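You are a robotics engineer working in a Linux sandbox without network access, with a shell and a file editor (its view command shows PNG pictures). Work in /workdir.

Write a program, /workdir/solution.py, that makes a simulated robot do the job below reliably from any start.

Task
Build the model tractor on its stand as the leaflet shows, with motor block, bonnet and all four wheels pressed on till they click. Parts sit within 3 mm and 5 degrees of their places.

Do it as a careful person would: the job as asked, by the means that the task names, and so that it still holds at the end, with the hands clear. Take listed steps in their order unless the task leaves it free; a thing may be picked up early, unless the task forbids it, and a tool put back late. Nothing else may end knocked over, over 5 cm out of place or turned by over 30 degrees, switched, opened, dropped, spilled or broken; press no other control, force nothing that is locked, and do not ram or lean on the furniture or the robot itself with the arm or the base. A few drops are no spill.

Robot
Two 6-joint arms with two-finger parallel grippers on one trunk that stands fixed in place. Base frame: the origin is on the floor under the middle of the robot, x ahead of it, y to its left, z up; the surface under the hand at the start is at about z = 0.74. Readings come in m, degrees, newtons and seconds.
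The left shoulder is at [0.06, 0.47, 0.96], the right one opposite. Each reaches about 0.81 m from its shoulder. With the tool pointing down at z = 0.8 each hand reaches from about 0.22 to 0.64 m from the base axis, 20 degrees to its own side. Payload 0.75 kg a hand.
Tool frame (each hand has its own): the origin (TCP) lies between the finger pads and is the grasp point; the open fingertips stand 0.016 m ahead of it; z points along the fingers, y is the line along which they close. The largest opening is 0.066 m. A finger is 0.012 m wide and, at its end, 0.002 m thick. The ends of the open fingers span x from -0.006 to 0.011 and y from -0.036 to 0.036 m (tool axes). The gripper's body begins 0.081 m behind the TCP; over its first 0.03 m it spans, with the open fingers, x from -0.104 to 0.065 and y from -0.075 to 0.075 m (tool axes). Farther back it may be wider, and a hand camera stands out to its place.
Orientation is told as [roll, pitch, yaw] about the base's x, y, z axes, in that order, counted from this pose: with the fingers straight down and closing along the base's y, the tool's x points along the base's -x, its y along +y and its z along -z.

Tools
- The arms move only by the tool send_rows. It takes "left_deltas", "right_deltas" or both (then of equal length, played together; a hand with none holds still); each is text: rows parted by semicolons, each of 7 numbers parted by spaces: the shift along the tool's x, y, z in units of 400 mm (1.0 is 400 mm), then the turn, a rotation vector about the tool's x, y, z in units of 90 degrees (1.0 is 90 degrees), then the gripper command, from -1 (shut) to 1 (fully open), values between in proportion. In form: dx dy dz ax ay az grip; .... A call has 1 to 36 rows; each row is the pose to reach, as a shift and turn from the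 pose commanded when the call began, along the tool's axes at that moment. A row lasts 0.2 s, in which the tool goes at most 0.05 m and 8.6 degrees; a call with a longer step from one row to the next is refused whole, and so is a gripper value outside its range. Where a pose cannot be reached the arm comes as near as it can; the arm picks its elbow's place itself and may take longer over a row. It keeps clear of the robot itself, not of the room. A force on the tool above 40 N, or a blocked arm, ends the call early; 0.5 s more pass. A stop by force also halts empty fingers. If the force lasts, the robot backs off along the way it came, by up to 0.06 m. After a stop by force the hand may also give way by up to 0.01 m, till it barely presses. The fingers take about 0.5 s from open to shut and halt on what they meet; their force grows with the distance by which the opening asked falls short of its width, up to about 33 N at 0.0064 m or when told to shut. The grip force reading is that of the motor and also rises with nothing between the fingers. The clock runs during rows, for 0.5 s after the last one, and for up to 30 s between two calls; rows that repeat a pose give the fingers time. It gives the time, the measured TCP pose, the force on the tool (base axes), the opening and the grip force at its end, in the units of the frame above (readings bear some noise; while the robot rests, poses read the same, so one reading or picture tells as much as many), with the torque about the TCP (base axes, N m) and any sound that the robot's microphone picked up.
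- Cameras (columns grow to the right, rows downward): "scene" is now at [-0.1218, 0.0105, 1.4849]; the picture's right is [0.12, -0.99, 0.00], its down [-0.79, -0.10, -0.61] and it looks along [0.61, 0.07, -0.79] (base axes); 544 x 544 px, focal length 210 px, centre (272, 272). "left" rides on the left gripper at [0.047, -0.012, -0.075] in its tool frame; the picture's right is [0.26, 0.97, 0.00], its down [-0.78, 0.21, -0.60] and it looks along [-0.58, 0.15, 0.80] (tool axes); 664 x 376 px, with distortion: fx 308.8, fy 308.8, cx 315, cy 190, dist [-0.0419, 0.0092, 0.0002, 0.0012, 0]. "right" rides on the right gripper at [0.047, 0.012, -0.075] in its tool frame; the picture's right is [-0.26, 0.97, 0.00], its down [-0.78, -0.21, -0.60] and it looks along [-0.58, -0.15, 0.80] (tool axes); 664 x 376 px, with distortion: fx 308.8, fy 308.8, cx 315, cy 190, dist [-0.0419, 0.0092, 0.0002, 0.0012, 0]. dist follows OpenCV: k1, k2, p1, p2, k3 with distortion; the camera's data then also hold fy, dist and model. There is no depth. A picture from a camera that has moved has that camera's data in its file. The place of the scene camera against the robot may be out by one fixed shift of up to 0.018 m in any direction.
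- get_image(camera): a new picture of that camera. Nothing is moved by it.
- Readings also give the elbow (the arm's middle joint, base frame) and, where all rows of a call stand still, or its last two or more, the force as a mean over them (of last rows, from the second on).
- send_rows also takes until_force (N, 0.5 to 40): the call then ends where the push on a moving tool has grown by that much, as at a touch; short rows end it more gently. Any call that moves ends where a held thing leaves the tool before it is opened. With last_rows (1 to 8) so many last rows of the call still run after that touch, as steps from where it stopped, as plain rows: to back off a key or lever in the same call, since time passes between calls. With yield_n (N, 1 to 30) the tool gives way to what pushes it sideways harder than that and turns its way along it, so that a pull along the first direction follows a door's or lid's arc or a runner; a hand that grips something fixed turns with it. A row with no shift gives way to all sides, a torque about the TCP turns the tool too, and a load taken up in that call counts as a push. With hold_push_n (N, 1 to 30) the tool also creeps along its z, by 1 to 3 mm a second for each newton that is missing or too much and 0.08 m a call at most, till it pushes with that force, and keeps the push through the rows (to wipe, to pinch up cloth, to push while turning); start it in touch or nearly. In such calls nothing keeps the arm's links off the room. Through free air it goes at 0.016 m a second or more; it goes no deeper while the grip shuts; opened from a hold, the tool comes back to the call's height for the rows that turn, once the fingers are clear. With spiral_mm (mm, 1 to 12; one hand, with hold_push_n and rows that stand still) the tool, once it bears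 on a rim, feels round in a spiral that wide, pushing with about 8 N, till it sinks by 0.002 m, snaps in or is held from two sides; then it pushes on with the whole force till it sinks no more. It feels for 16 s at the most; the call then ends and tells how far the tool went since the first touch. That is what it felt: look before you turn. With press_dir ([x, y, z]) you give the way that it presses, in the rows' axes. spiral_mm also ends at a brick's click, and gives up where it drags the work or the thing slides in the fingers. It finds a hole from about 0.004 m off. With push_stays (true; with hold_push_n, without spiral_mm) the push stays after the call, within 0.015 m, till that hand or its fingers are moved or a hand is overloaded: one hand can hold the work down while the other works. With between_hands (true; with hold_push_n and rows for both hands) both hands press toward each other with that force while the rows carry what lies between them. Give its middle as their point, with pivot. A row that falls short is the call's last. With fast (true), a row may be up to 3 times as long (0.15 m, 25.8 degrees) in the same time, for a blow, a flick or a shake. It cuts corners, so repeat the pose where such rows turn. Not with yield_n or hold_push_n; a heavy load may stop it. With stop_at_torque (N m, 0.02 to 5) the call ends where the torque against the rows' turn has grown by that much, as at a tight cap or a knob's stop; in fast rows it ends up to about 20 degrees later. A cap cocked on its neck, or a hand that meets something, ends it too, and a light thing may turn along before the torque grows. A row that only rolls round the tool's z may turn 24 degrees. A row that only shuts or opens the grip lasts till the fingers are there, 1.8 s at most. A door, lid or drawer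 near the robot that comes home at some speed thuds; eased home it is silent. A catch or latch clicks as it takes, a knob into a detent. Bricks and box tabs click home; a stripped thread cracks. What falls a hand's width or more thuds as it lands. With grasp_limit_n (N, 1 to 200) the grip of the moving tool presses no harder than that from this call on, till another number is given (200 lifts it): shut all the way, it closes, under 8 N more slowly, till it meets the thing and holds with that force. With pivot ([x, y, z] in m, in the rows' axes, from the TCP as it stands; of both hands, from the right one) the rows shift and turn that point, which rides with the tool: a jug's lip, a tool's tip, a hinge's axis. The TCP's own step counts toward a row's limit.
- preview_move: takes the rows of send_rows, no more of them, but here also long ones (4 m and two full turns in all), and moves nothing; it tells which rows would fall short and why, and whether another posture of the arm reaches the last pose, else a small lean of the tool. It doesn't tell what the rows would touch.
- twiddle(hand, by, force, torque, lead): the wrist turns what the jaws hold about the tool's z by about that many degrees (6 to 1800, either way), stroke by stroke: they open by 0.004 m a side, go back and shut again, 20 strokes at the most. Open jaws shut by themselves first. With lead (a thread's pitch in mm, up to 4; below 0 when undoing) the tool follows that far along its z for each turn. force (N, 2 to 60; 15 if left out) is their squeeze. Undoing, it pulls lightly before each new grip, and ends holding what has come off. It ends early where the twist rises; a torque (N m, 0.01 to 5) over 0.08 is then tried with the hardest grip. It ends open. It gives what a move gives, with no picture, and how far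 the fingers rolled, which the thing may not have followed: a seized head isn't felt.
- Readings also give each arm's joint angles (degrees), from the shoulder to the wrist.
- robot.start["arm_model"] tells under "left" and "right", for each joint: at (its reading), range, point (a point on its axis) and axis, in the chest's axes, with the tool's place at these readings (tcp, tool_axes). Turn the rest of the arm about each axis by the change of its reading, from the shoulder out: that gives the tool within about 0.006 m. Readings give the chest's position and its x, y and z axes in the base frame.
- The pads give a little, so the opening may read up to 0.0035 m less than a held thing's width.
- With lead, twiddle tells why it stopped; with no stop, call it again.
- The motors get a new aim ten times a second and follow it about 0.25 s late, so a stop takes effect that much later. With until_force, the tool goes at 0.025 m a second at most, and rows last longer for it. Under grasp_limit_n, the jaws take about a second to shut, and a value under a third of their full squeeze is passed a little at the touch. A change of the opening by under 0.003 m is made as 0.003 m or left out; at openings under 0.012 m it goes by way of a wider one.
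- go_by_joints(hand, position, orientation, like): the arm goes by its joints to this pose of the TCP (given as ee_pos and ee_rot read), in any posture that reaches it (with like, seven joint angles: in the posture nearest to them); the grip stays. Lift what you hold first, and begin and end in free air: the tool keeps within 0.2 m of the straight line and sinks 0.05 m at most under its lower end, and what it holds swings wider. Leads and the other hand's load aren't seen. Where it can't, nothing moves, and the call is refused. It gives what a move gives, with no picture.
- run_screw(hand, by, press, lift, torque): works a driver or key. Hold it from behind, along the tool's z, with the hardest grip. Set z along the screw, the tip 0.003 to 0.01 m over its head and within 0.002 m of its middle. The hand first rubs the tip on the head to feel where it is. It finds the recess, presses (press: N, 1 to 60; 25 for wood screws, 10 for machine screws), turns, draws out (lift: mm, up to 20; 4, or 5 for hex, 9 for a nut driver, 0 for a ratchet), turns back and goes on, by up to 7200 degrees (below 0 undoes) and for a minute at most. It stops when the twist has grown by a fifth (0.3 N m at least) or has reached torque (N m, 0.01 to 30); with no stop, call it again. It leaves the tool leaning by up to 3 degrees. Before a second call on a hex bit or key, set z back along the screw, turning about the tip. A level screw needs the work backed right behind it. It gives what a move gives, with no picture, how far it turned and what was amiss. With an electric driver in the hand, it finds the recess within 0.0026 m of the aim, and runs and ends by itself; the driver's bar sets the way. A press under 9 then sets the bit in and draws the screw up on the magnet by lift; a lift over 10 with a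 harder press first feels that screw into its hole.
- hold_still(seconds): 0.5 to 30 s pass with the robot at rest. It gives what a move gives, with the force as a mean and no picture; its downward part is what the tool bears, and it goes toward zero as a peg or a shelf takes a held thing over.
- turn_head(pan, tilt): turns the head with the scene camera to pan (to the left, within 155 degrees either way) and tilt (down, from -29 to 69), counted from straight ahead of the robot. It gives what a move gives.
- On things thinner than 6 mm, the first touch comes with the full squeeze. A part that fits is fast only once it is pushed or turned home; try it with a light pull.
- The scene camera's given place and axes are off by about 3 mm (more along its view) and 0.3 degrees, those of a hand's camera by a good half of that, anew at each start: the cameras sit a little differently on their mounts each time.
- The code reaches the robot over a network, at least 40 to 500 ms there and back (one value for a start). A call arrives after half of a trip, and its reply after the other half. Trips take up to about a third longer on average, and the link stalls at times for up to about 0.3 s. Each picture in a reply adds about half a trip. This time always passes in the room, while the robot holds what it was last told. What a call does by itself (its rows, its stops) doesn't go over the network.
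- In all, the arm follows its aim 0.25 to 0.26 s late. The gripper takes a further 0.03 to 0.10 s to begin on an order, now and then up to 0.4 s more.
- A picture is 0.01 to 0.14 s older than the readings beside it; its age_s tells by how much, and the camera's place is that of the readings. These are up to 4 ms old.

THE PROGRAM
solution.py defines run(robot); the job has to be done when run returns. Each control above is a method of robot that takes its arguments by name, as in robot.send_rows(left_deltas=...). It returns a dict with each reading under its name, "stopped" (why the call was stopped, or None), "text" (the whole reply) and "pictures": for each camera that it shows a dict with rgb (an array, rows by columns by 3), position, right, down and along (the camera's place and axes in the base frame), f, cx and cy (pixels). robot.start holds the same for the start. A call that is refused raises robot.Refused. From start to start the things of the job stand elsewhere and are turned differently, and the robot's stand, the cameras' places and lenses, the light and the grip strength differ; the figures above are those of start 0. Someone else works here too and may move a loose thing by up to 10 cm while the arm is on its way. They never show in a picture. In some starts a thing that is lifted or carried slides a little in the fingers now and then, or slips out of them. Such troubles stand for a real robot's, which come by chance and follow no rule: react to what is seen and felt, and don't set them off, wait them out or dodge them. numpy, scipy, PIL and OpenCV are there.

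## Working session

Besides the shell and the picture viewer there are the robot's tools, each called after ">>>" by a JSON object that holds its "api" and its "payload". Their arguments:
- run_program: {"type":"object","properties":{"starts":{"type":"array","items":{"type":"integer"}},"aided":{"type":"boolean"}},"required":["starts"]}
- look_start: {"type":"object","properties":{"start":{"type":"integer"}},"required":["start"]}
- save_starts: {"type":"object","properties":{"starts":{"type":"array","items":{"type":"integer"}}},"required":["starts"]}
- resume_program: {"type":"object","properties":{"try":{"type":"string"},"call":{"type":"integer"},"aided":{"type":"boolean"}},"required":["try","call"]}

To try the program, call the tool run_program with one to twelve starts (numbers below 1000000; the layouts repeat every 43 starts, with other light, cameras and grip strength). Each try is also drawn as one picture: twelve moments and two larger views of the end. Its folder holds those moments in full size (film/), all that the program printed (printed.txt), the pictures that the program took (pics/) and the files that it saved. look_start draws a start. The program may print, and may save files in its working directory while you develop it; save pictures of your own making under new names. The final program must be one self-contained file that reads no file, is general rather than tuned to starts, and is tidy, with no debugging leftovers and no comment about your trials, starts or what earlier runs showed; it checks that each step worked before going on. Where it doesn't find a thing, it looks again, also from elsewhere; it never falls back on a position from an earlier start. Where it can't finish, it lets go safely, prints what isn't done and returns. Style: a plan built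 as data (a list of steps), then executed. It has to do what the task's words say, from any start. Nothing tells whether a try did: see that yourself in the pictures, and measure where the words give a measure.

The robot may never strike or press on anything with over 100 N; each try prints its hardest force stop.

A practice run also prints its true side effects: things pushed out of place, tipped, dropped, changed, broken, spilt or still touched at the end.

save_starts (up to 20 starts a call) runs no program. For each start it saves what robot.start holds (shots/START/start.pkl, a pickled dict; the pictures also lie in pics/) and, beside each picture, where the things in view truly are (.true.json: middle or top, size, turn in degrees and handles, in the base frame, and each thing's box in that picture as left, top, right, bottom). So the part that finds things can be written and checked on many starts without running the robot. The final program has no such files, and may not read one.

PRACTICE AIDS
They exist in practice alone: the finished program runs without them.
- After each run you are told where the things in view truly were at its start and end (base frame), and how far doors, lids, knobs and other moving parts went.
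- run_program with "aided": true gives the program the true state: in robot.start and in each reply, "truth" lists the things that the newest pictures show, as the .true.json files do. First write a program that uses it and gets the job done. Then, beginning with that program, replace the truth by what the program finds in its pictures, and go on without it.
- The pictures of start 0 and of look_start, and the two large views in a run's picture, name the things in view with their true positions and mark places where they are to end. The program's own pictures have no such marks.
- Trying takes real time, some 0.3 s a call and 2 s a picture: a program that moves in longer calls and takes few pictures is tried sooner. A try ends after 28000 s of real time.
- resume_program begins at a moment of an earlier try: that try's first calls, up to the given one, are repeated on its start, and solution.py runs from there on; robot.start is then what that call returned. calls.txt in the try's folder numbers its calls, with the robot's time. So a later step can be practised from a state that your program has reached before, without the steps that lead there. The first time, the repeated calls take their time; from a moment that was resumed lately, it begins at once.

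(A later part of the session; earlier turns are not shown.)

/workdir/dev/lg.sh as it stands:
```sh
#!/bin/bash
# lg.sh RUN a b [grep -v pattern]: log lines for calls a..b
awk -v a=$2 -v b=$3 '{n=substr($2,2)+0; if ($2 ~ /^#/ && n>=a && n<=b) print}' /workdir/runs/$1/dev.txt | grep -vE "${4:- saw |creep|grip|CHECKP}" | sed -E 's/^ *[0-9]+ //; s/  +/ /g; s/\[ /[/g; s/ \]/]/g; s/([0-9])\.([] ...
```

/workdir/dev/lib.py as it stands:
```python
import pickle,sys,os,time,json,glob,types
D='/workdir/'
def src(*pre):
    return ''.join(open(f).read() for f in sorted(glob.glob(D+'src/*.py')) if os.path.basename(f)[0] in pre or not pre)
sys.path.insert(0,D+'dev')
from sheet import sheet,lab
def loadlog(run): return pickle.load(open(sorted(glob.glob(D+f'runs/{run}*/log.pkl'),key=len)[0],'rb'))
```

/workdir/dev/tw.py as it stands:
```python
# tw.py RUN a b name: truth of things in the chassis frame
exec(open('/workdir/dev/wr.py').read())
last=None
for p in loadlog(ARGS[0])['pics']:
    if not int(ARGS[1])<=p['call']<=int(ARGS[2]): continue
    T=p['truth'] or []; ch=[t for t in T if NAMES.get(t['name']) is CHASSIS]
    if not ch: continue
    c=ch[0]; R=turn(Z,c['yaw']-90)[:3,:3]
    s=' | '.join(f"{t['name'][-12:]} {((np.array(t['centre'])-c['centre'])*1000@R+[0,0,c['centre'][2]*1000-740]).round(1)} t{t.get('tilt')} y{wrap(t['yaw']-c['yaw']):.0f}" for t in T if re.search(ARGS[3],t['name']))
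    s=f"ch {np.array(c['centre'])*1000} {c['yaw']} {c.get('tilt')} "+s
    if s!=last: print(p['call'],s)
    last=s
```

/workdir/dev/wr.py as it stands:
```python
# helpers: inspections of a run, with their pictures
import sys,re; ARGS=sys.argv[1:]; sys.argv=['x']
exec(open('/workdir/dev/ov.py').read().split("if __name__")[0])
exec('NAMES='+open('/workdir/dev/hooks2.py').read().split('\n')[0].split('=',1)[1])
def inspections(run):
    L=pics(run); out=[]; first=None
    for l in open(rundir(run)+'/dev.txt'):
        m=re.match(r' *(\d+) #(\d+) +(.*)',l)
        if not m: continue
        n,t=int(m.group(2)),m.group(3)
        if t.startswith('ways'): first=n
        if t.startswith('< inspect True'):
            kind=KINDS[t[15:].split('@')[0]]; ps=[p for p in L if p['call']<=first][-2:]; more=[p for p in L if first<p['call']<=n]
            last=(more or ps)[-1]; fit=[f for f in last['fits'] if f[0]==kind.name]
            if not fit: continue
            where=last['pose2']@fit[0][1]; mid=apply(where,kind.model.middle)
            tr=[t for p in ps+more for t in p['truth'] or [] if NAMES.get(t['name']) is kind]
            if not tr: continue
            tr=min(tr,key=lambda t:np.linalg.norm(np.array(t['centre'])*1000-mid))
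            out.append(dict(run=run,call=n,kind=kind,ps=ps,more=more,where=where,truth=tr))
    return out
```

```bash
cd /workdir; cat src/h_ways.py; sed -n 1,75p src/e_arms.py
```

```text
# ---------------------------------------------------------------- choosing how to take a part to its place

REGRASP, LEEWAY = 45.0, 1.8
SKEWS = [(shift(*FINGERTIP) @ turn(X, degrees) @ shift(*-FINGERTIP), 5 * abs(degrees)) for degrees in (0, 12, -12)]


def strain(arm, tools, upright=0.006):
    """What is to be said against each of these tool poses; infinite where the arm cannot work there."""
    lean = np.degrees(np.arccos(np.clip(-tools[..., 2, 2], -1, 1)))
    spare = np.min([arm.spare(near) for near in (tools, tools @ shift(z=-30), shift(z=30) @ tools)], axis=0)
    return np.where((spare > 0) & (lean < 76), upright * lean ** 2 + np.interp(spare, (0, 8, 20), (30, 6, 0)), np.inf)


@dataclass
class Hold:
    """An arm's tool pose on a part that stands at some pose."""
    cost: float
    arm: Arm = None
    where: np.ndarray = None
    tool: np.ndarray = None
    grasp: Grasp = None


NO_HOLD = Hold(np.inf)


class Planner:
    """Finds the cheapest chain of grasps, with stops on the table between them if need be. It works on a graph whose
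    nodes are the goal, each arm with each grasp, and the stops. The links between grasps and stops are at first costed
    with only the table in the way, and are checked against the things around when a chain is to use them."""

    def __init__(self, arms, kind, goal, stops, space, shunned):
        """goal: the pose at which the part is to end. stops: gives (pose, cost) for places to set it down."""
        self.arms, self.kind, self.goal, self.space, self.find_stops = arms, kind, goal, space, stops
        self.rooms, self.checked, self.stops = {}, set(), None
        self.holders = list(itertools.product(arms, kind.grasps))
        self.costs = np.array([grasp.cost + sum(max(0, 30 - 0.6 * apart(grasp.tool, bad.tool)[1]) for bad in shunned)
                               for _, grasp in self.holders])
        self.finish = np.array([self.to_goal(arm, grasp).cost for arm, grasp in self.holders])
        self.onward = self.finish

    def hold(self, arm, where, grasp, fitting=False, leeway=0.0, skew=np.eye(4)):
        """The best way to have this grasp on the part at this pose. What was planned with a margin is later
        allowed some leeway. Fingers that come askew turn the part square as they close."""
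        wheres = where @ self.kind.likenesses
        tools = wheres @ grasp.tool @ skew
        costs = strain(arm, tools, 0.03 if fitting else 0.006)
        hand = hand_model(min(WIDEST, grasp.width + (4 if fitting else 8)))
        for index in np.argsort(costs)[:min(6, (costs < 150).sum())]:
            tool, room = tools[index], 15.0
            for near in (tool, tool @ shift(z=-22), moved(tool, where[:3, 2] * 14 if fitting else Z * 14)):
                room = room if room < 0.5 - leeway else min(room, self.room(hand, near))
            if room >= 0.5 - leeway:
                return Hold(costs[index] + 5 * max(0, 4 - room), arm, wheres[index], tool, grasp)
        return NO_HOLD

    def room(self, hand, tool):
        key = hand, tool.tobytes()
        if key not in self.rooms:
            self.rooms[key] = self.space.room(hand, tool)
        return self.rooms[key]

    def to_goal(self, arm, grasp, leeway=0.0):
        return self.hold(arm, self.goal, grasp, True, leeway) if grasp.builds else NO_HOLD

    def rough(self, where, leeway=0.0, skew=np.eye(4)):
        """For each arm with each grasp, the cost at this pose with only the table in the way."""
        usable = self.kind.clearances(tuple(where[2, :3].round(3))) > 1.5 - leeway
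        likeness, grasp = np.nonzero(usable)
        tools = (where @ self.kind.likenesses)[likeness] @ self.kind.tools[grasp] @ skew
        costs = np.full((len(self.arms), *usable.shape), np.inf)
        costs[:, usable] = [strain(arm, tools) for arm in self.arms]
        return costs.min(1).ravel()

    def link_stops(self):
        """Builds the graph; its links lead away from the goal, which is the last node."""
        if self.stops is not None:
            return
        stops = list(self.find_stops())
        self.stops = np.reshape([where for where, _ in stops], (-1, 4, 4))
        puts = np.reshape([self.rough(where) for where in self.stops], (-1, len(self.holders))) + 1
        picks = puts + self.costs + REGRASP + np.array([cost for _, cost in stops])[:, None]
        links = np.zeros((len(self.holders) + len(stops) + 1,) * 2, np.float32)
        held, resting = slice(len(self.holders)), slice(len(self.holders), -1)
        links[-1, held], links[held, resting], links[resting, held] = self.finish + 1, picks.T, puts
        self.links = csr_matrix(np.where(np.isfinite(links), links, 0))
        self.reckon()

    def reckon(self):
        self.onward, self.next = dijkstra(self.links, indices=self.links.shape[0] - 1, return_predecessors=True)

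    def proven(self, node):
        """Checks the cheapest chain from this node. False if it has turned out dearer than reckoned."""
        dearer = False
        while self.stops is not None and self.next[node] < len(self.next) - 1 and len(self.checked) < 2500:
            holder, stop = sorted((node, self.next[node]))
            if (holder, stop) not in self.checked:
                self.checked.add((holder, stop))
                arm, grasp = self.holders[holder]
                more = self.hold(arm, self.stops[stop - len(self.holders)], grasp).cost + 1 - self.links[stop, holder]
                if more > 3:
                    self.links[stop, holder] += more
                    self.links[holder, stop] += more
                    dearer = True
            node = self.next[node]
        if dearer:
            self.reckon()
        return not dearer

    def cheapest(self, bounds, nodes, find_hold):
        """The best of some first moves, each with a lower bound of its cost and the node to which it leads."""
        holds = {}
        while np.isfinite(totals := bounds + self.onward[nodes]).any():
            index = totals.argmin()
            if index not in holds:
                holds[index], bounds[index] = find_hold(index)
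            elif self.proven(nodes[index]):
                return replace(holds[index], cost=totals[index])
        return NO_HOLD

    def first_pick(self, where):
        def find_hold(index):
            (skew, cost), (arm, grasp) = SKEWS[index // len(self.holders)], self.holders[nodes[index]]
            hold = self.hold(arm, where, grasp, leeway=LEEWAY, skew=skew)
            return hold, hold.cost + cost + self.costs[nodes[index]]

        bounds = np.concatenate([self.rough(where, LEEWAY, skew) + cost + self.costs for skew, cost in SKEWS])
        nodes = np.arange(len(bounds)) % len(self.holders)
        return self.cheapest(bounds, nodes, find_hold)

    def pick(self, where):
        """How best to take the part from this pose."""
        direct = self.first_pick(where)
        if direct.cost < 1.4 * REGRASP:
            return direct
        self.link_stops()
        return self.first_pick(where)

    def stop(self, arm, grasp):
        """Where best to set down a part that is held by this grasp."""
        def find_hold(index):
            hold = self.hold(arm, self.stops[index], grasp, leeway=1.5 * LEEWAY)
            return hold, hold.cost

        self.link_stops()
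        bounds = strain(arm, self.stops[:, None] @ self.kind.likenesses @ grasp.tool).min(1)
        return self.cheapest(bounds, len(self.holders) + np.arange(len(self.stops)), find_hold)


# ---------------------------------------------------------------- the arms


def about(axis, radians):
    c, s = np.cos(radians), np.sin(radians)
    return np.array([[[1, 0, 0], [0, c, -s], [0, s, c]], [[c, 0, s], [0, 1, 0], [-s, 0, c]],
                     [[c, -s, 0], [s, c, 0], [0, 0, 1]]][axis])


class Linkage:
    """An arm's geometry: waist, shoulder, elbow and a wrist of three joints. Angles are in radians."""
    JOINTS = ((2, -1), (1, 1), (1, 1), (0, -1), (1, 1), (0, -1))
    DRIVEN = [0, 1, 3, 4, 5, 6]
    MARGINS = np.radians([3, 2.5, 4, 8, 8, 8])
    FLANGE = np.array([-Z, Y, X]).T
    BULK = Model(hand(40)[-4:]).corners

    def __init__(self, model, chest):
        points = apply(chest, np.array(model['point']) * 1000)
        tool = chest @ squared_up(model['tool_axes'], np.array(model['tcp']) * 1000)
        self.base = shift(*points[1])
        self.upper, self.fore, self.hand = np.linalg.norm(np.diff([*points[[1, 3, 5]], tool[:3, 3]], axis=0), axis=1)
        room = np.radians(np.array(model['range']) - np.array(model['at'])[:, None])[self.DRIVEN]
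        axes = np.array(model['axis'])[self.DRIVEN] @ chest[:3, :3].T
        room *= np.sign((self.motion(self.angles(tool))[1][3:].T * axes).sum(1))[:, None]
        self.lowest, self.highest = np.sort(self.angles(tool)[:, None] + room).T

    @property
    def shoulder(self):
        return self.base[:3, 3]

    def tool(self, angles):
        return self.motion(angles)[0]

    def motion(self, angles):
        """The tool's pose, and how it shifts and turns in the base frame with each joint."""
        rotation, place, axes, pivots = self.base[:3, :3], self.shoulder, [], []
        for (axis, sign), value, length in zip(self.JOINTS, angles, (0, self.upper, self.fore, 0, 0, self.hand)):
            axes.append(rotation[:, axis] * sign)
            pivots.append(place)
            rotation = rotation @ about(axis, sign * value)
            place = place + rotation[:, 0] * length
        return pose(rotation @ self.FLANGE, place), np.c_[np.cross(axes, place - pivots), axes].T

    def wrist(self, tool):
        return (tool[..., :3, 3] - self.hand * tool[..., :3, 2] - self.shoulder) @ self.base[:3, :3]

    def angles(self, tool):
        """The joint angles for one pose or for an array of poses."""
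        x, y, z = np.moveaxis(self.wrist(tool), -1, 0)
        a, b = self.upper, self.fore
        bend = np.arccos(np.clip((x * x + y * y + z * z - a * a - b * b) / (2 * a * b), -1, 1))
        waist = np.arctan2(y, x)
        pitch = bend - np.arctan2(z, np.hypot(x, y)) - np.arctan2(b * np.sin(bend), a + b * np.cos(bend))
        cw, sw, cp, sp = np.cos(waist), np.sin(waist), np.cos(pitch), np.sin(pitch)
        forearm = np.stack([cw * cp, sw * cp, -sp, -sw, cw, 0 * cw, cw * sp, sw * sp, cp], -1).reshape(*x.shape, 3, 3)
        n = forearm @ self.base[:3, :3].T @ tool[..., :3, :3] @ self.FLANGE.T
        return np.stack([-waist, pitch - bend, bend, -np.arctan2(n[..., 1, 0], -n[..., 2, 0]),
                         np.arccos(np.clip(n[..., 0, 0], -1, 1)), -np.arctan2(n[..., 0, 1], n[..., 0, 2])], -1)

    def spare(self, tool):
        """How far poses lie inside the arm's reach: in mm of stretch or from its platform, or in half degrees of a joint."""
        angles, stretch = self.angles(tool), np.linalg.norm(self.wrist(tool), axis=-1)
        joints = (np.minimum(angles - self.lowest, self.highest - angles) - self.MARGINS).min(-1)
        joints = np.minimum(joints, angles[..., 4] - 0.2)
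        x, z = (tool[..., row, :3] @ self.BULK.T + tool[..., row, 3:] for row in (0, 2))
        platform = np.maximum(x - 190, z - 900).min(-1)
        return np.min([stretch - 200, self.upper + self.fore - 9 - stretch, np.degrees(joints) * 2, platform], axis=0)

    def reaches(self, tool):
        return self.spare(tool) > 0
```

```bash
cd /workdir; dev/lg.sh 017_start49 800 935 ' saw |creep|grip|CHECKP|brace|route|ways' 200 | head -70; python3 dev/tw.py 017_start49 790 1030 'steer|dash' | cut -c1-150 | head -30
```

```text
#800 f.push 4 0.0 [-7.8 7.9 -9.9] r[1.4 -1 -1.6] F [-6 -14 -1] 
#802 f.watch True [-8.7 5.9 -10.3] r[1.3 -0.9 -1.8] F [-7 -15 -1] 
#802 f.slide_on False [-8.7 5.9 -10.3] r[1.3 -0.9 -1.8] F [-7 -15 -1] 
#804 NOT SEEN right chassis
#804 f.watch False [-8.7 5.1 27.2] r[1.8 -1.1 -1.9] F [1 2 -4] 
#807 f.witness True [-11.1 5.5 31.4] r[1.2 -0.9 -2.1] F [4 7 -2] 
#812 f.push 5 [-4.5 5.4 -0.9] r[1.1 -0.7 -0.4] F [-6 -15 -0] 
#812 f.engage False [-4.5 5.4 -0.9] r[1.1 -0.7 -0.4] F [-6 -15 -0] 
#814 NOT SEEN right chassis
#814 f.watch False [-7.5 4.8 31.5] r[1.6 -0.7 -0.4] F [1 0 -5] 
#817 f.witness True [-8.8 4.5 34.8] r[1.1 -0.5 -0.6] F [7 20 1] 
#822 f.push 5 [-3.5 6.3 -2.4] r[1.2 -0.4 -0.7] F [-1 -1 3] 
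#822 f.engage False [-3.5 6.3 -2.4] r[1.2 -0.4 -0.7] F [-1 -1 3] 
#823 < stop Hold(61 right w33 tcp[344 -403 767] z[-0.04 0.14 -0.99] x[0.7 0.7 0.1] inpart z[0.1 0 -1] y[-0.7 -0.7 -0.1] p[-4 2 27])
#830 < put steering wheel@[348 -400 746] tilt0 yaw89
#830 TROUBLE fit the steering wheel: the steering wheel does not go on
#833 NOT SEEN left chassis
#835 < refind_chassis
#841 < inspect True steering wheel@[357 -403 749] tilt0 yaw109 TRUE[4 4 -1] tilt0 yaw140
#841 < pick Hold(4 right w33 tcp[357 -403 767] z[0.11 0.23 -0.97] x[-0.4 -0.9 -0.3] inpart z[-0.3 -0 -1] y[0 -1 -0] p[0 0 27])
#847 < pick steering wheel@[356 -402 749] tilt0 yaw109
#849 FITTING steering wheel right z [0.17 -0.03 -0.99] x [1 -0.2 0.2]
#851 f.watch True [1.6 0.3 34.6] r[0.5 0.3 -0] F [-6 -12 -1] 
#856 f.push 5 [-1.5 6.9 -4.5] r[0.7 -0.7 -0.5] F [-1 -5 1] 
#856 f.engage False [-1.5 6.9 -4.5] r[0.7 -0.7 -0.5] F [-1 -5 1] 
#858 f.watch True [-3 7.2 27.7] r[0.9 -1.2 -0.5] F [1 2 -4] 
#861 f.witness True [-4.9 7.1 31.7] r[0.5 -0.9 -0.7] F [3 6 -3] 
#866 f.push 5 [-1.4 8.6 -3] r[0.7 -1.1 -0.3] F [-4 -8 0] 
#866 f.engage False [-1.4 8.6 -3] r[0.7 -1.1 -0.3] F [-4 -8 0] 
#868 f.watch True [-4.4 10.5 29.8] r[1.1 -0.6 -0.3] F [2 2 -5] 
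#871 f.witness True [-6.8 10.6 33.3] r[0.7 -0.3 -0.6] F [1 3 -3] 
#876 f.push 5 [0.8 7.2 -6.2] r[1.2 -1.1 -0.5] F [-3 -7 0] 
#876 f.engage False [0.8 7.2 -6.2] r[1.2 -1.1 -0.5] F [-3 -7 0] 
#878 f.watch True [0.4 8.4 26.9] r[1.4 -1.3 -0.5] F [1 2 -4] 
#881 f.witness True [-1.7 8 30.7] r[1 -0.9 -0.6] F [1 4 -3] 
#886 f.push 5 [-1.3 7.8 0.7] r[0.9 -0.3 -0.3] F [-3 -6 1] 
#886 f.engage False [-1.3 7.8 0.7] r[0.9 -0.3 -0.3] F [-3 -6 1] 
#887 < stop Hold(62 right w33 tcp[346 -398 764] z[0.17 -0.19 -0.97] x[-0.7 0.7 -0.3] inpart z[0.2 -0.2 -1] y[0.7 0.7 -0] p[0 1 24])
#894 < put steering wheel@[346 -399 749] tilt0 yaw0
#894 TROUBLE fit the steering wheel: the steering wheel does not go on
#897 NOT SEEN left chassis
#899 < refind_chassis
#905 < inspect True steering wheel@[345 -399 749] tilt0 yaw14 TRUE[5 4 -1] tilt0 yaw32
#905 < pick Hold(4 right w33 tcp[348 -404 766] z[-0.12 0.22 -0.97] x[-0.5 0.8 0.3] inpart z[-0.3 0 -1] y[-0 1 -0] p[6 -0 25])
#911 < pick steering wheel@[344 -399 749] tilt0 yaw14
#913 FITTING steering wheel right z [0.16 -0.02 -0.99] x [-1 0.2 -0.2]
#915 f.watch True [0 0.7 33.6] r[0.2 -0.1 0.3] F [-4 -8 -1] 
#920 f.push 5 [-2.6 -8.8 -4.9] r[0.1 1.3 -0.6] F [-5 -8 0] 
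#920 f.engage False [-2.6 -8.8 -4.9] r[0.1 1.3 -0.6] F [-5 -8 0] 
#922 NOT SEEN right chassis
#922 f.watch False [-1.1 -10.1 27.7] r[0.4 1.3 -0.9] F [2 6 -4] 
#925 f.witness True [0.5 -11.1 31] r[0.3 1 -1.1] F [2 5 -2] 
#930 f.push 5 [-3 -5.7 -0.4] r[-0.2 1 -0.5] F [2 1 3] 
#930 f.engage False [-3 -5.7 -0.4] r[-0.2 1 -0.5] F [2 1 3] 
#932 f.watch True [-2.3 -7.3 28.8] r[-0 1.3 -0.3] F [1 1 -5] 
#935 f.witness True [-1.2 -9.2 32.7] r[-0 0.9 -0.6] F [4 10 -2] 
793 ch [358.  18. 784.] 76.0 0 nd fuel tank [-37.8  -1.2 101. ] t46 y1 | eering wheel [-36.9  -0.9 156. ] t17 y-89
802 ch [358.  18. 784.] 76.0 0 nd fuel tank [-37.8  -1.2 101. ] t46 y1 | eering wheel [-16.3  -1.  118. ] t24 y-96
804 ch [358.  18. 784.] 76.0 0 nd fuel tank [-37.8  -1.2 101. ] t46 y1 | eering wheel [-30.8  -0.5 152. ] t24 y-96
806 ch [358.  18. 784.] 76.0 0 nd fuel tank [-37.8  -1.2 101. ] t46 y1 | eering wheel [-30.8  -0.5 155. ] t24 y-96
814 ch [358.  18. 784.] 76.0 0 nd fuel tank [-37.8  -1.2 101. ] t46 y1 | eering wheel [-34.7  -1.4 155. ] t25 y-94
816 ch [358.  18. 784.] 76.0 0 nd fuel tank [-37.8  -1.2 101. ] t46 y1 | eering wheel [-34.7  -1.4 157. ] t25 y-94
825 ch [358.  18. 784.] 76.0 0 nd fuel tank [-37.8  -1.2 101. ] t46 y1 | eering wheel [  96.8 -404.6   42. ] t29 y159
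833 ch [358.  18. 784.] 76.0 0 nd fuel tank [-37.8  -1.2 101. ] t46 y1 | eering wheel [ 103.8 -403.9    8. ] t0 y154
849 ch [358.  18. 784.] 76.0 0 nd fuel tank [-37.8  -1.2 101. ] t46 y1 | eering wheel [ 100.6 -403.6   36. ] t1 y155
851 ch [358.  18. 784.] 76.0 0 nd fuel tank [-37.8  -1.2 101. ] t46 y1 | eering wheel [-44.9  -1.9 154. ] t24 y-105
858 ch [358.  18. 784.] 76.0 0 nd fuel tank [-37.8  -1.2 101. ] t46 y1 | eering wheel [-34.2  -3.4 151. ] t24 y-106
860 ch [358.  18. 784.] 76.0 0 nd fuel tank [-37.8  -1.2 101. ] t46 y1 | eering wheel [-34.4  -2.4 153. ] t24 y-106
868 ch [358.  18. 784.] 76.0 0 nd fuel tank [-37.8  -1.2 101. ] t46 y1 | eering wheel [-31.8  -4.8 154. ] t24 y-105
870 ch [358.  18. 784.] 76.0 0 nd fuel tank [-37.8  -1.2 101. ] t46 y1 | eering wheel [-32.   -3.9 156. ] t24 y-105
878 ch [358.  18. 784.] 76.0 0 nd fuel tank [-37.8  -1.2 101. ] t46 y1 | eering wheel [-35.4  -6.8 149. ] t24 y-106
880 ch [358.  18. 784.] 76.0 0 nd fuel tank [-37.8  -1.2 101. ] t46 y1 | eering wheel [-35.7  -5.8 152. ] t24 y-106
889 ch [358.  18. 784.] 76.0 0 nd fuel tank [-37.8  -1.2 101. ] t46 y1 | eering wheel [  94.1 -402.2   33. ] t0 y46
897 ch [358.  18. 784.] 76.0 0 nd fuel tank [-37.8  -1.2 101. ] t46 y1 | eering wheel [  92.2 -402.7    8. ] t0 y46
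913 ch [358.  18. 784.] 76.0 0 nd fuel tank [-37.8  -1.2 101. ] t46 y1 | eering wheel [  88.3 -403.6   38. ] t2 y46
915 ch [358.  18. 784.] 76.0 0 nd fuel tank [-37.8  -1.2 101. ] t46 y1 | eering wheel [-44.1  -0.7 154. ] t24 y93
922 ch [358.  18. 784.] 76.0 0 nd fuel tank [-37.8  -1.2 101. ] t46 y1 | eering wheel [-32.   -3.9 152. ] t23 y91
924 ch [358.  18. 784.] 76.0 0 nd fuel tank [-37.8  -1.2 101. ] t46 y1 | eering wheel [-32.   -3.9 154. ] t24 y91
932 ch [358.  18. 784.] 76.0 0 nd fuel tank [-37.8  -1.2 101. ] t46 y1 | eering wheel [-35.9  -4.8 153. ] t24 y92
934 ch [358.  18. 784.] 76.0 0 nd fuel tank [-37.8  -1.2 101. ] t46 y1 | eering wheel [-36.1  -3.9 155. ] t24 y92
942 ch [358.  18. 784.] 76.0 0 nd fuel tank [-37.8  -1.2 101. ] t46 y1 | eering wheel [-37.4  -7.3 147. ] t24 y93
944 ch [358.  18. 784.] 76.0 0 nd fuel tank [-37.8  -1.2 101. ] t46 y1 | eering wheel [-37.6  -6.3 151. ] t24 y93
953 ch [358.  18. 784.] 76.0 0 nd fuel tank [-37.8  -1.2 101. ] t46 y1 | eering wheel [  13.3 -421.3   31. ] t1 y107
961 ch [358.  18. 784.] 76.0 0 nd fuel tank [-37.8  -1.2 101. ] t46 y1 | eering wheel [  13.8 -423.2    8. ] t0 y107
977 ch [358.  18. 784.] 76.0 0 nd fuel tank [-37.8  -1.2 101. ] t46 y1 | eering wheel [  10.6 -423.    38. ] t1 y107
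979 ch [358.  18. 784.] 76.0 0 nd fuel tank [-37.8  -1.2 101. ] t46 y1 | eering wheel [-44.6   1.2 156. ] t24 y107
```

```bash
cd /workdir; python3 dev/tw.py 017_start49 300 800 'dash' | cut -c1-150 | tail -8; dev/lg.sh 017_start49 755 800 'grip|CHECKP|brace|route|ways' 200 | tail -42
```

```text
308 ch [356.  14. 784.] 73.0 0 nd fuel tank [-20.9  -0.1 102. ] t0 y0
440 ch [358.  18. 784.] 76.0 0 nd fuel tank [-20.6   0.  102. ] t0 y0
707 ch [358.  18. 784.] 76.0 0 nd fuel tank [-20.4  -1.  102. ] t1 y0
710 ch [358.  18. 784.] 76.0 0 nd fuel tank [-20.4  -1.  102. ] t0 y1
789 ch [358.  18. 784.] 76.0 0 nd fuel tank [-37.8  -1.2 101. ] t46 y1
#759 feel_round went [-2.1 0.2 -10.3] press [-0.17 -0.4 -0.9] dt 10
#759 f.engage True [1.5 0.9 -1.3] r[-0.8 0 -0] F [4 10 8] 
#760 f.push 4 0.0 [1.5 1.1 -1.3] r[-0.8 0 0.1] F [-2 -5 2] 
#762 saw r roll bar 0.44 309 [-0 -0.2 0.1] [-0.3 0.6 0]
#762 saw r chassis 0.25 527 [0.2 -0.4 0.3] [0 0 0.1]
#762 f.watch True [0.6 0.6 -1.1] r[-1 0.6 0] F [-4 -9 -3] 
#762 f.slide_on True [0.6 0.6 -1.1] r[-1 0.6 0] F [-4 -9 -3] 
#765 saw r chassis 0.29 380 [-0.3 0.2 -0] [0 0 -0.1]
#765 saw r roll bar 0.57 221 [0 -0.2 -2] [0.2 0.2 0.2]
#765 < sits True roll bar@[276 36 858] tilt0 yaw165 TRUE[-0 3 2] tilt0 yaw-14
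#765 ===== 17 fit the steering wheel
#770 saw r steering wheel 0.65 174 [0 0 -0] [-0 -0 0.1]
#770 < inspect True steering wheel@[460 -131 758] tilt0 yaw179 TRUE[1 6 -1] tilt0 yaw-120
#770 < pick Hold(4 right w33 tcp[464 -135 774] z[-0.18 0.18 -0.97] x[-0.7 0.7 0.3] inpart z[-0.3 -0 -1] y[-0 1 0] p[6 0 25])
#772 saw r steering wheel 0.77 196 [0 -0.3 0.2] [0 0 0]
#773 creep [-0.3 -1.5 -2] 0.5
#774 creep [-1 -1.1 -0.3] 0.4
#776 < pick steering wheel@[461 -129 758] tilt1 yaw180
#778 saw r steering wheel 0.68 244 [-0.5 -0.1 0.3] [-1.7 2.4 -0.7]
#778 FITTING steering wheel right z [0.15 -0.02 -0.99] x [-0.9 0.5 -0.1]
#780 saw r steering wheel 0.36 247 [-0.1 -0 0] [-0.4 0.7 0.1]
#780 saw r chassis 0.31 760 [0 0.2 0.4] [0.1 -0 -0.2]
#780 f.watch True [0.4 -1.3 32.5] r[-0.4 0.8 0] F [1 3 4] 
#781 creep [-0.6 0.2 0.4] 0.3
#782 creep [-0.5 -0.8 -0.2] 0.2
#783 creep [-0.5 -1.3 -2.6] 0.6
#785 f.push 5 [-0.6 -2.1 7.7] r[-0.5 0.7 0.2] F [-5 -2 7] 
#786 >> the right tool went since the first touch: [0.0054, -0.0087, -0.004] | stopped in row 10 (right hand): it sank and bears again, or is held from two sides; the commanded pose is now the measure
#787 feel_round went [5.1 -8.1 -3.8] press [0.62 -0.57 -0.54] dt 10
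#787 f.engage False [-1.6 5.9 1.4] r[-2 1 2.2] F [0 2 3] 
#789 saw r steering wheel 0.34 251 [0.8 -1.4 0.7] [-10 -4.8 1.2]
#789 saw r chassis 0.28 734 [-0.3 -0.1 0.2] [0 0 -0.1]
#789 f.watch True [-3.6 2 29.7] r[-12.3 -3.4 3.4] F [1 1 -5] 
#793 saw l chassis 0.33 1114 [0.8 -1.3 1] [-0.2 -0 0.2]
#793 saw l steering wheel 0.61 66 [-0.2 -0.1 0.3] [-0.8 -0.4 -0]
#794 f.witness True [-6 2.2 34.5] r[-13.4 -3.5 3.2] F [3 6 -3] 
#795 creep [-0.7 -1 1.6] 0.3
#796 creep [1.1 1.1 -0.4] 0.3
#797 creep [-1 -0.7 -0.4] 0.4
#799 f.push 5 [-4.3 3.7 -2.1] r[0.9 -0.7 -1] F [-6 -15 -1] 
#799 f.engage True [-4.3 3.7 -2.1] r[0.9 -0.7 -1] F [-6 -15 -1] 
#800 f.push 4 0.0 [-7.8 7.9 -9.9] r[1.4 -1 -1.6] F [-6 -14 -1] 
```

```bash
cd /workdir; dev/lg.sh 017_start44 540 905 ' saw |creep|grip|CHECKP|brace|route|ways|refind|f.watch|f.witness' 185 | head -90
```

```text
#543 < pick mudguard@[387 -221 767] tilt1 yaw168
#544 >> stopped in row 8 (right hand): the held thing left the tool; the commanded pose is now the measured one
#544 TROUBLE fit the left mudguard: the mudguard slipped out of the fingers
#552 < inspect True mudguard@[389 -235 759] tilt58 yaw167 TRUE[-5 1 1] tilt57 yaw167
#552 < pick Hold(159 right w28 tcp[390 -227 775] z[0.13 0.53 -0.84] x[-0.2 -0.8 -0.5] inpart z[-0 0.4 -0.9] y[1 0 0] p[0 -8 19])
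#558 < pick mudguard@[389 -236 759] tilt57 yaw167
#560 < stop Hold(157 right w28 tcp[406 -416 759] z[-0.01 0.4 -0.92] x[-0 0.9 0.4] inpart z[-0 0.4 -0.9] y[1 0 -0] p[0 -8 19])
#561 >> stopped in row 20 (right hand): the held thing left the tool; the commanded pose is now the measured one
#561 TROUBLE fit the left mudguard: the mudguard slipped out of the fingers
#566 NOT SEEN right chassis
#575 < inspect True mudguard@[350 228 767] tilt0 yaw133 TRUE[-5 0 -1] tilt0 yaw133
#575 < pick Hold(36 left w28 tcp[358 235 776] z[-0.18 -0.18 -0.97] x[0.7 0.7 -0.3] inpart z[0 0.3 -1] y[-1 0 0] p[-0 -2 27])
#581 < pick mudguard@[349 229 767] tilt0 yaw134
#583 FITTING mudguard left z [-0 -0.24 -0.97] x [0 1 -0.2]
#590 f.push 5 [2.1 3.1 8.8] r[0.8 0.8 -0.6] F [0 -4 4] 
#591 >> the left tool went since the first touch: [-0.0052, 0.0066, -0.0003]
#592 feel_round went [-5.6 6.3 -0.4] press [-0.19 0.34 -0.92] dt 18
#592 f.engage False [7.7 -3.2 8.4] r[0.6 -0 -2.5] F [2 -3 3] 
#602 f.push 5 [1.1 0.1 2.2] r[-0.2 -0.2 -0.1] F [-4 5 2] 
#602 f.engage True [1.1 0.1 2.2] r[-0.2 -0.2 -0.1] F [-4 5 2] 
#603 f.push 4 0.0 [0.8 -0 0] r[-0.2 -0.1 -0.1] F [5 -4 9] 
#605 NOT SEEN left chassis
#605 f.slide_on True [0.9 0.2 0.1] r[0.2 -0.2 -0.1] F [1 -0 5] 
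#608 < sits True mudguard@[425 -39 838] tilt0 yaw-180 TRUE[-7 0 -1] tilt0 yaw-180
#608 ===== 15 fit the right mudguard
#613 < inspect True mudguard@[410 -319 761] tilt55 yaw43 TRUE[-3 -0 0] tilt55 yaw50
#613 < pick Hold(39 right w28 tcp[410 -317 775] z[0.39 -0.52 -0.76] x[0.6 -0.5 0.6] inpart z[0 0.3 -1] y[-1 -0 0] p[-0 -2 27])
#619 < pick mudguard@[410 -319 761] tilt55 yaw43
#621 FITTING mudguard right z [-0 0.26 -0.97] x [-0 -1 -0.3]
#623 NOT SEEN right chassis
#632 f.push 5 [1.4 10.3 26.8] r[2.4 -1.3 0.5] F [4 6 14] 
#633 >> the right tool went since the first touch: [-0.0005, -0.0089, -0.0058] | stopped in row 10 (right hand): it sank and bears again, or is held from two sides; the commanded pose i
#634 feel_round went [-1.4 -8.5 -6.5] press [-0.19 -0.33 -0.92] dt 16
#634 f.engage False [0.1 1.8 20.2] r[1.4 -0.6 0.6] F [-7 -7 1] 
#636 NOT SEEN right chassis
#645 f.push 5 [-0.4 4.7 17.9] r[0.9 -0.5 -0.1] F [-1 -2 11] 
#646 >> the right tool went since the first touch: [-0.0099, 0.0002, -0.0027]
#647 feel_round went [-10.4 0.1 -2.8] press [-0.18 -0.33 -0.93] dt 18
#647 f.engage False [-10.8 4.7 15.1] r[0.1 0.9 0.7] F [-1 -2 7] 
#649 NOT SEEN right chassis
#657 f.push 5 [-2.2 5 18] r[0.8 -0.4 0.2] F [-7 -7 11] 
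#658 >> the right tool went since the first touch: [-0.0136, -0.0026, -0.0022]
#659 feel_round went [-14.5 -2.6 -2.5] press [-0.18 -0.33 -0.93] dt 18
#659 f.engage False [-16.7 2.2 15.5] r[-0 0.6 2.7] F [-0 0 4] 
#661 NOT SEEN right chassis
#669 f.push 5 [-2.6 5.9 18.1] r[1 -0.6 0.2] F [4 6 14] 
#670 >> the right tool went since the first touch: [-0.011, 0.0001, -0.0033] | stopped in row 10 (right hand): it sank and bears again, or is held from two sides; the commanded pose is 
#671 feel_round went [-11.2 -0.2 -3.4] press [-0.19 -0.33 -0.92] dt 12
#671 f.engage False [-13.7 5.5 14.7] r[0.3 -0.2 0.8] F [-3 -3 4] 
#672 < stop Hold(126 right w28 tcp[406 -410 765] z[-0 0.21 -0.98] x[0 -1 -0.2] inpart z[-0 0.2 -1] y[-1 -0 0] p[-0 -1 25])
#679 < put mudguard@[407 -399 759] tilt0 yaw-0
#679 TROUBLE fit the right mudguard: the mudguard does not go on
#682 NOT SEEN right chassis
#684 NOT SEEN right chassis
#690 < inspect True mudguard@[408 -399 758] tilt1 yaw0 TRUE[-4 -1 -1] tilt0 yaw0
#690 < pick Hold(61 right w28 tcp[408 -410 767] z[-0 0.27 -0.96] x[0 -1 -0.3] inpart z[-0 0.3 -1] y[-1 0 0] p[0 -2 27])
#696 < pick mudguard@[409 -399 758] tilt1 yaw0
#698 FITTING mudguard right z [-0 0.25 -0.97] x [-0 -1 -0.3]
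#700 NOT SEEN right chassis
#709 f.push 5 [-0.5 3.2 18.3] r[1 -0.6 0] F [4 6 15] 
#710 >> the right tool went since the first touch: [-0.0124, 0.0001, -0.0061] | stopped in row 10 (right hand): it sank and bears again, or is held from two sides; the commanded pose is
#711 feel_round went [-12.9 -0.2 -6.2] press [-0.19 -0.35 -0.92] dt 14
#711 f.engage False [-13.3 3 12.1] r[0.3 0.3 0.8] F [-2 -1 4] 
#713 NOT SEEN right chassis
#722 f.push 5 [-4.7 4.8 15.4] r[0.7 -0 0.3] F [-7 -7 11] 
#723 >> the right tool went since the first touch: [-0.0032, 0.0017, -0.0056] | heard: pop | stopped in row 10 (right hand): it sank and bears again, or is held from two sides; the comm
#724 feel_round went [-3.7 1.7 -6.6] press [-0.18 -0.34 -0.92] dt 11
#724 f.engage False [-8.5 6.4 8.8] r[-0 1.1 2.6] F [-2 -2 3] 
#726 NOT SEEN right chassis
#735 f.push 5 [-6.7 6.7 8.4] r[0.3 -0 1.1] F [-8 -7 8] 
#736 >> the right tool went since the first touch: [-0.0047, -0.0012, -0.0003]
#737 feel_round went [-5.3 -1 -0.4] press [-0.19 -0.35 -0.92] dt 18
#737 f.engage False [-12 5.6 8] r[0.4 1 4.1] F [-0 -0 4] 
#739 NOT SEEN right chassis
#747 f.push 5 [-6.2 6.7 8.9] r[0.4 -0.4 1.4] F [-3 2 9] 
#748 >> the right tool went since the first touch: [-0.0026, -0.001, -0.0002]
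#749 feel_round went [-2.8 -0.8 -0.5] press [-0.19 -0.34 -0.92] dt 18
#749 f.engage False [-9 5.8 8.4] r[0 0 2.9] F [5 8 8] 
#750 < stop Hold(155 right w28 tcp[406 -411 766] z[-0.01 0.23 -0.97] x[-0 -1 -0.2] inpart z[-0 0.2 -1] y[-1 -0 0] p[-0 -3 26])
#757 < put mudguard@[405 -399 758] tilt0 yaw0
#757 TROUBLE fit the right mudguard: the mudguard does not go on
#760 NOT SEEN right chassis
#762 NOT SEEN right chassis
#768 < inspect True mudguard@[406 -399 758] tilt1 yaw0 TRUE[-4 -1 -1] tilt0 yaw0
#768 < pick Hold(91 right w28 tcp[406 -411 767] z[0.01 0.28 -0.96] x[0 -1 -0.3] inpart z[-0 0.3 -1] y[-1 0 -0] p[0 -2 27])
#774 < pick mudguard@[405 -400 758] tilt1 yaw-0
#776 FITTING mudguard right z [0.01 0.26 -0.97] x [0 -1 -0.3]
#778 NOT SEEN right chassis
#786 f.push 5 [-2.8 4.4 7.5] r[0.7 -0.4 0.5] F [7 9 11] 
#787 >> the right tool went since the first touch: [0.001, -0.0015, -0.0005]
```

```bash
cd /workdir; export OMP_NUM_THREADS=1; python3 dev/tw.py 017_start44 500 760 'mudg|seat' | cut -c1-190 | awk 'NR<16'; python3 dev/ov.py 017_start44 '[560,566,568,585,608,623]' 2 900
```

```text
502 ch [358.  -5. 784.] -90.0 0 tractor seat [ -52. -291.   23.] t81 y-80 | mudguard [  13. -233.   26.] t0 y-47 | mudguard [-24. 218.  26.] t0 y-12
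512 ch [358.  -5. 784.] -90.0 0 tractor seat [ -54. -292.   52.] t80 y-80 | mudguard [  13. -233.   26.] t0 y-47 | mudguard [-24. 218.  26.] t0 y-12
515 ch [358.  -5. 784.] -90.0 0 tractor seat [-63.   1. 132.] t3 y-1 | mudguard [  13. -233.   26.] t0 y-47 | mudguard [-24. 218.  26.] t0 y-12
525 ch [358.  -5. 784.] -90.0 0 tractor seat [-62.   1.  98.] t2 y-1 | mudguard [  13. -233.   26.] t0 y-47 | mudguard [-24. 218.  26.] t0 y-12
528 ch [358.  -5. 784.] -90.0 0 tractor seat [-61.   1.  97.] t0 y-1 | mudguard [  13. -233.   26.] t0 y-47 | mudguard [-24. 218.  26.] t0 y-12
548 ch [358.  -5. 784.] -90.0 0 tractor seat [-61.   1.  97.] t0 y-1 | mudguard [  13. -233.   26.] t0 y-47 | mudguard [-26. 229.  20.] t57 y-13
560 ch [358.  -5. 784.] -90.0 0 tractor seat [-61.   1.  97.] t0 y-1 | mudguard [  13. -233.   26.] t0 y-47 | mudguard [-27. 228.  51.] t57 y-13
566 ch [358.  -5. 784.] -90.0 0 tractor seat [-61.   1.  97.] t0 y-1 | mudguard [  13. -233.   26.] t0 y-47 | mudguard [-49. 314.  21.] t55 y-130
583 ch [358.  -5. 784.] -90.0 0 tractor seat [-61.   1.  97.] t0 y-1 | mudguard [  15. -234.   56.] t1 y-46 | mudguard [-49. 314.  21.] t55 y-130
585 ch [358.  -5. 784.] -90.0 0 tractor seat [-61.   1.  97.] t0 y-1 | mudguard [-61.  33. 130.] t0 y0 | mudguard [-49. 314.  21.] t55 y-130
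594 ch [358.  -5. 784.] -90.0 0 tractor seat [-61.  -3. 101.] t14 y0 | mudguard [-53.  28. 126.] t1 y-3 | mudguard [-49. 314.  21.] t55 y-130
596 ch [358.  -5. 784.] -90.0 0 tractor seat [-61.  -3. 101.] t14 y0 | mudguard [-53.  28. 128.] t1 y-3 | mudguard [-49. 314.  21.] t55 y-130
605 ch [358.  -5. 784.] -90.0 0 tractor seat [-61.  -3. 101.] t13 y0 | mudguard [-60.  34.  97.] t0 y0 | mudguard [-49. 314.  21.] t55 y-130
621 ch [358.  -5. 784.] -90.0 0 tractor seat [-61.  -3. 101.] t13 y0 | mudguard [-60.  34.  97.] t0 y0 | mudguard [-49. 315.  50.] t55 y-130
623 ch [358.  -5. 784.] -90.0 0 tractor seat [-62.  -4. 100.] t18 y0 | mudguard [-60.  34.  97.] t0 y0 | mudguard [-61. -33. 131.] t0 y-180
```

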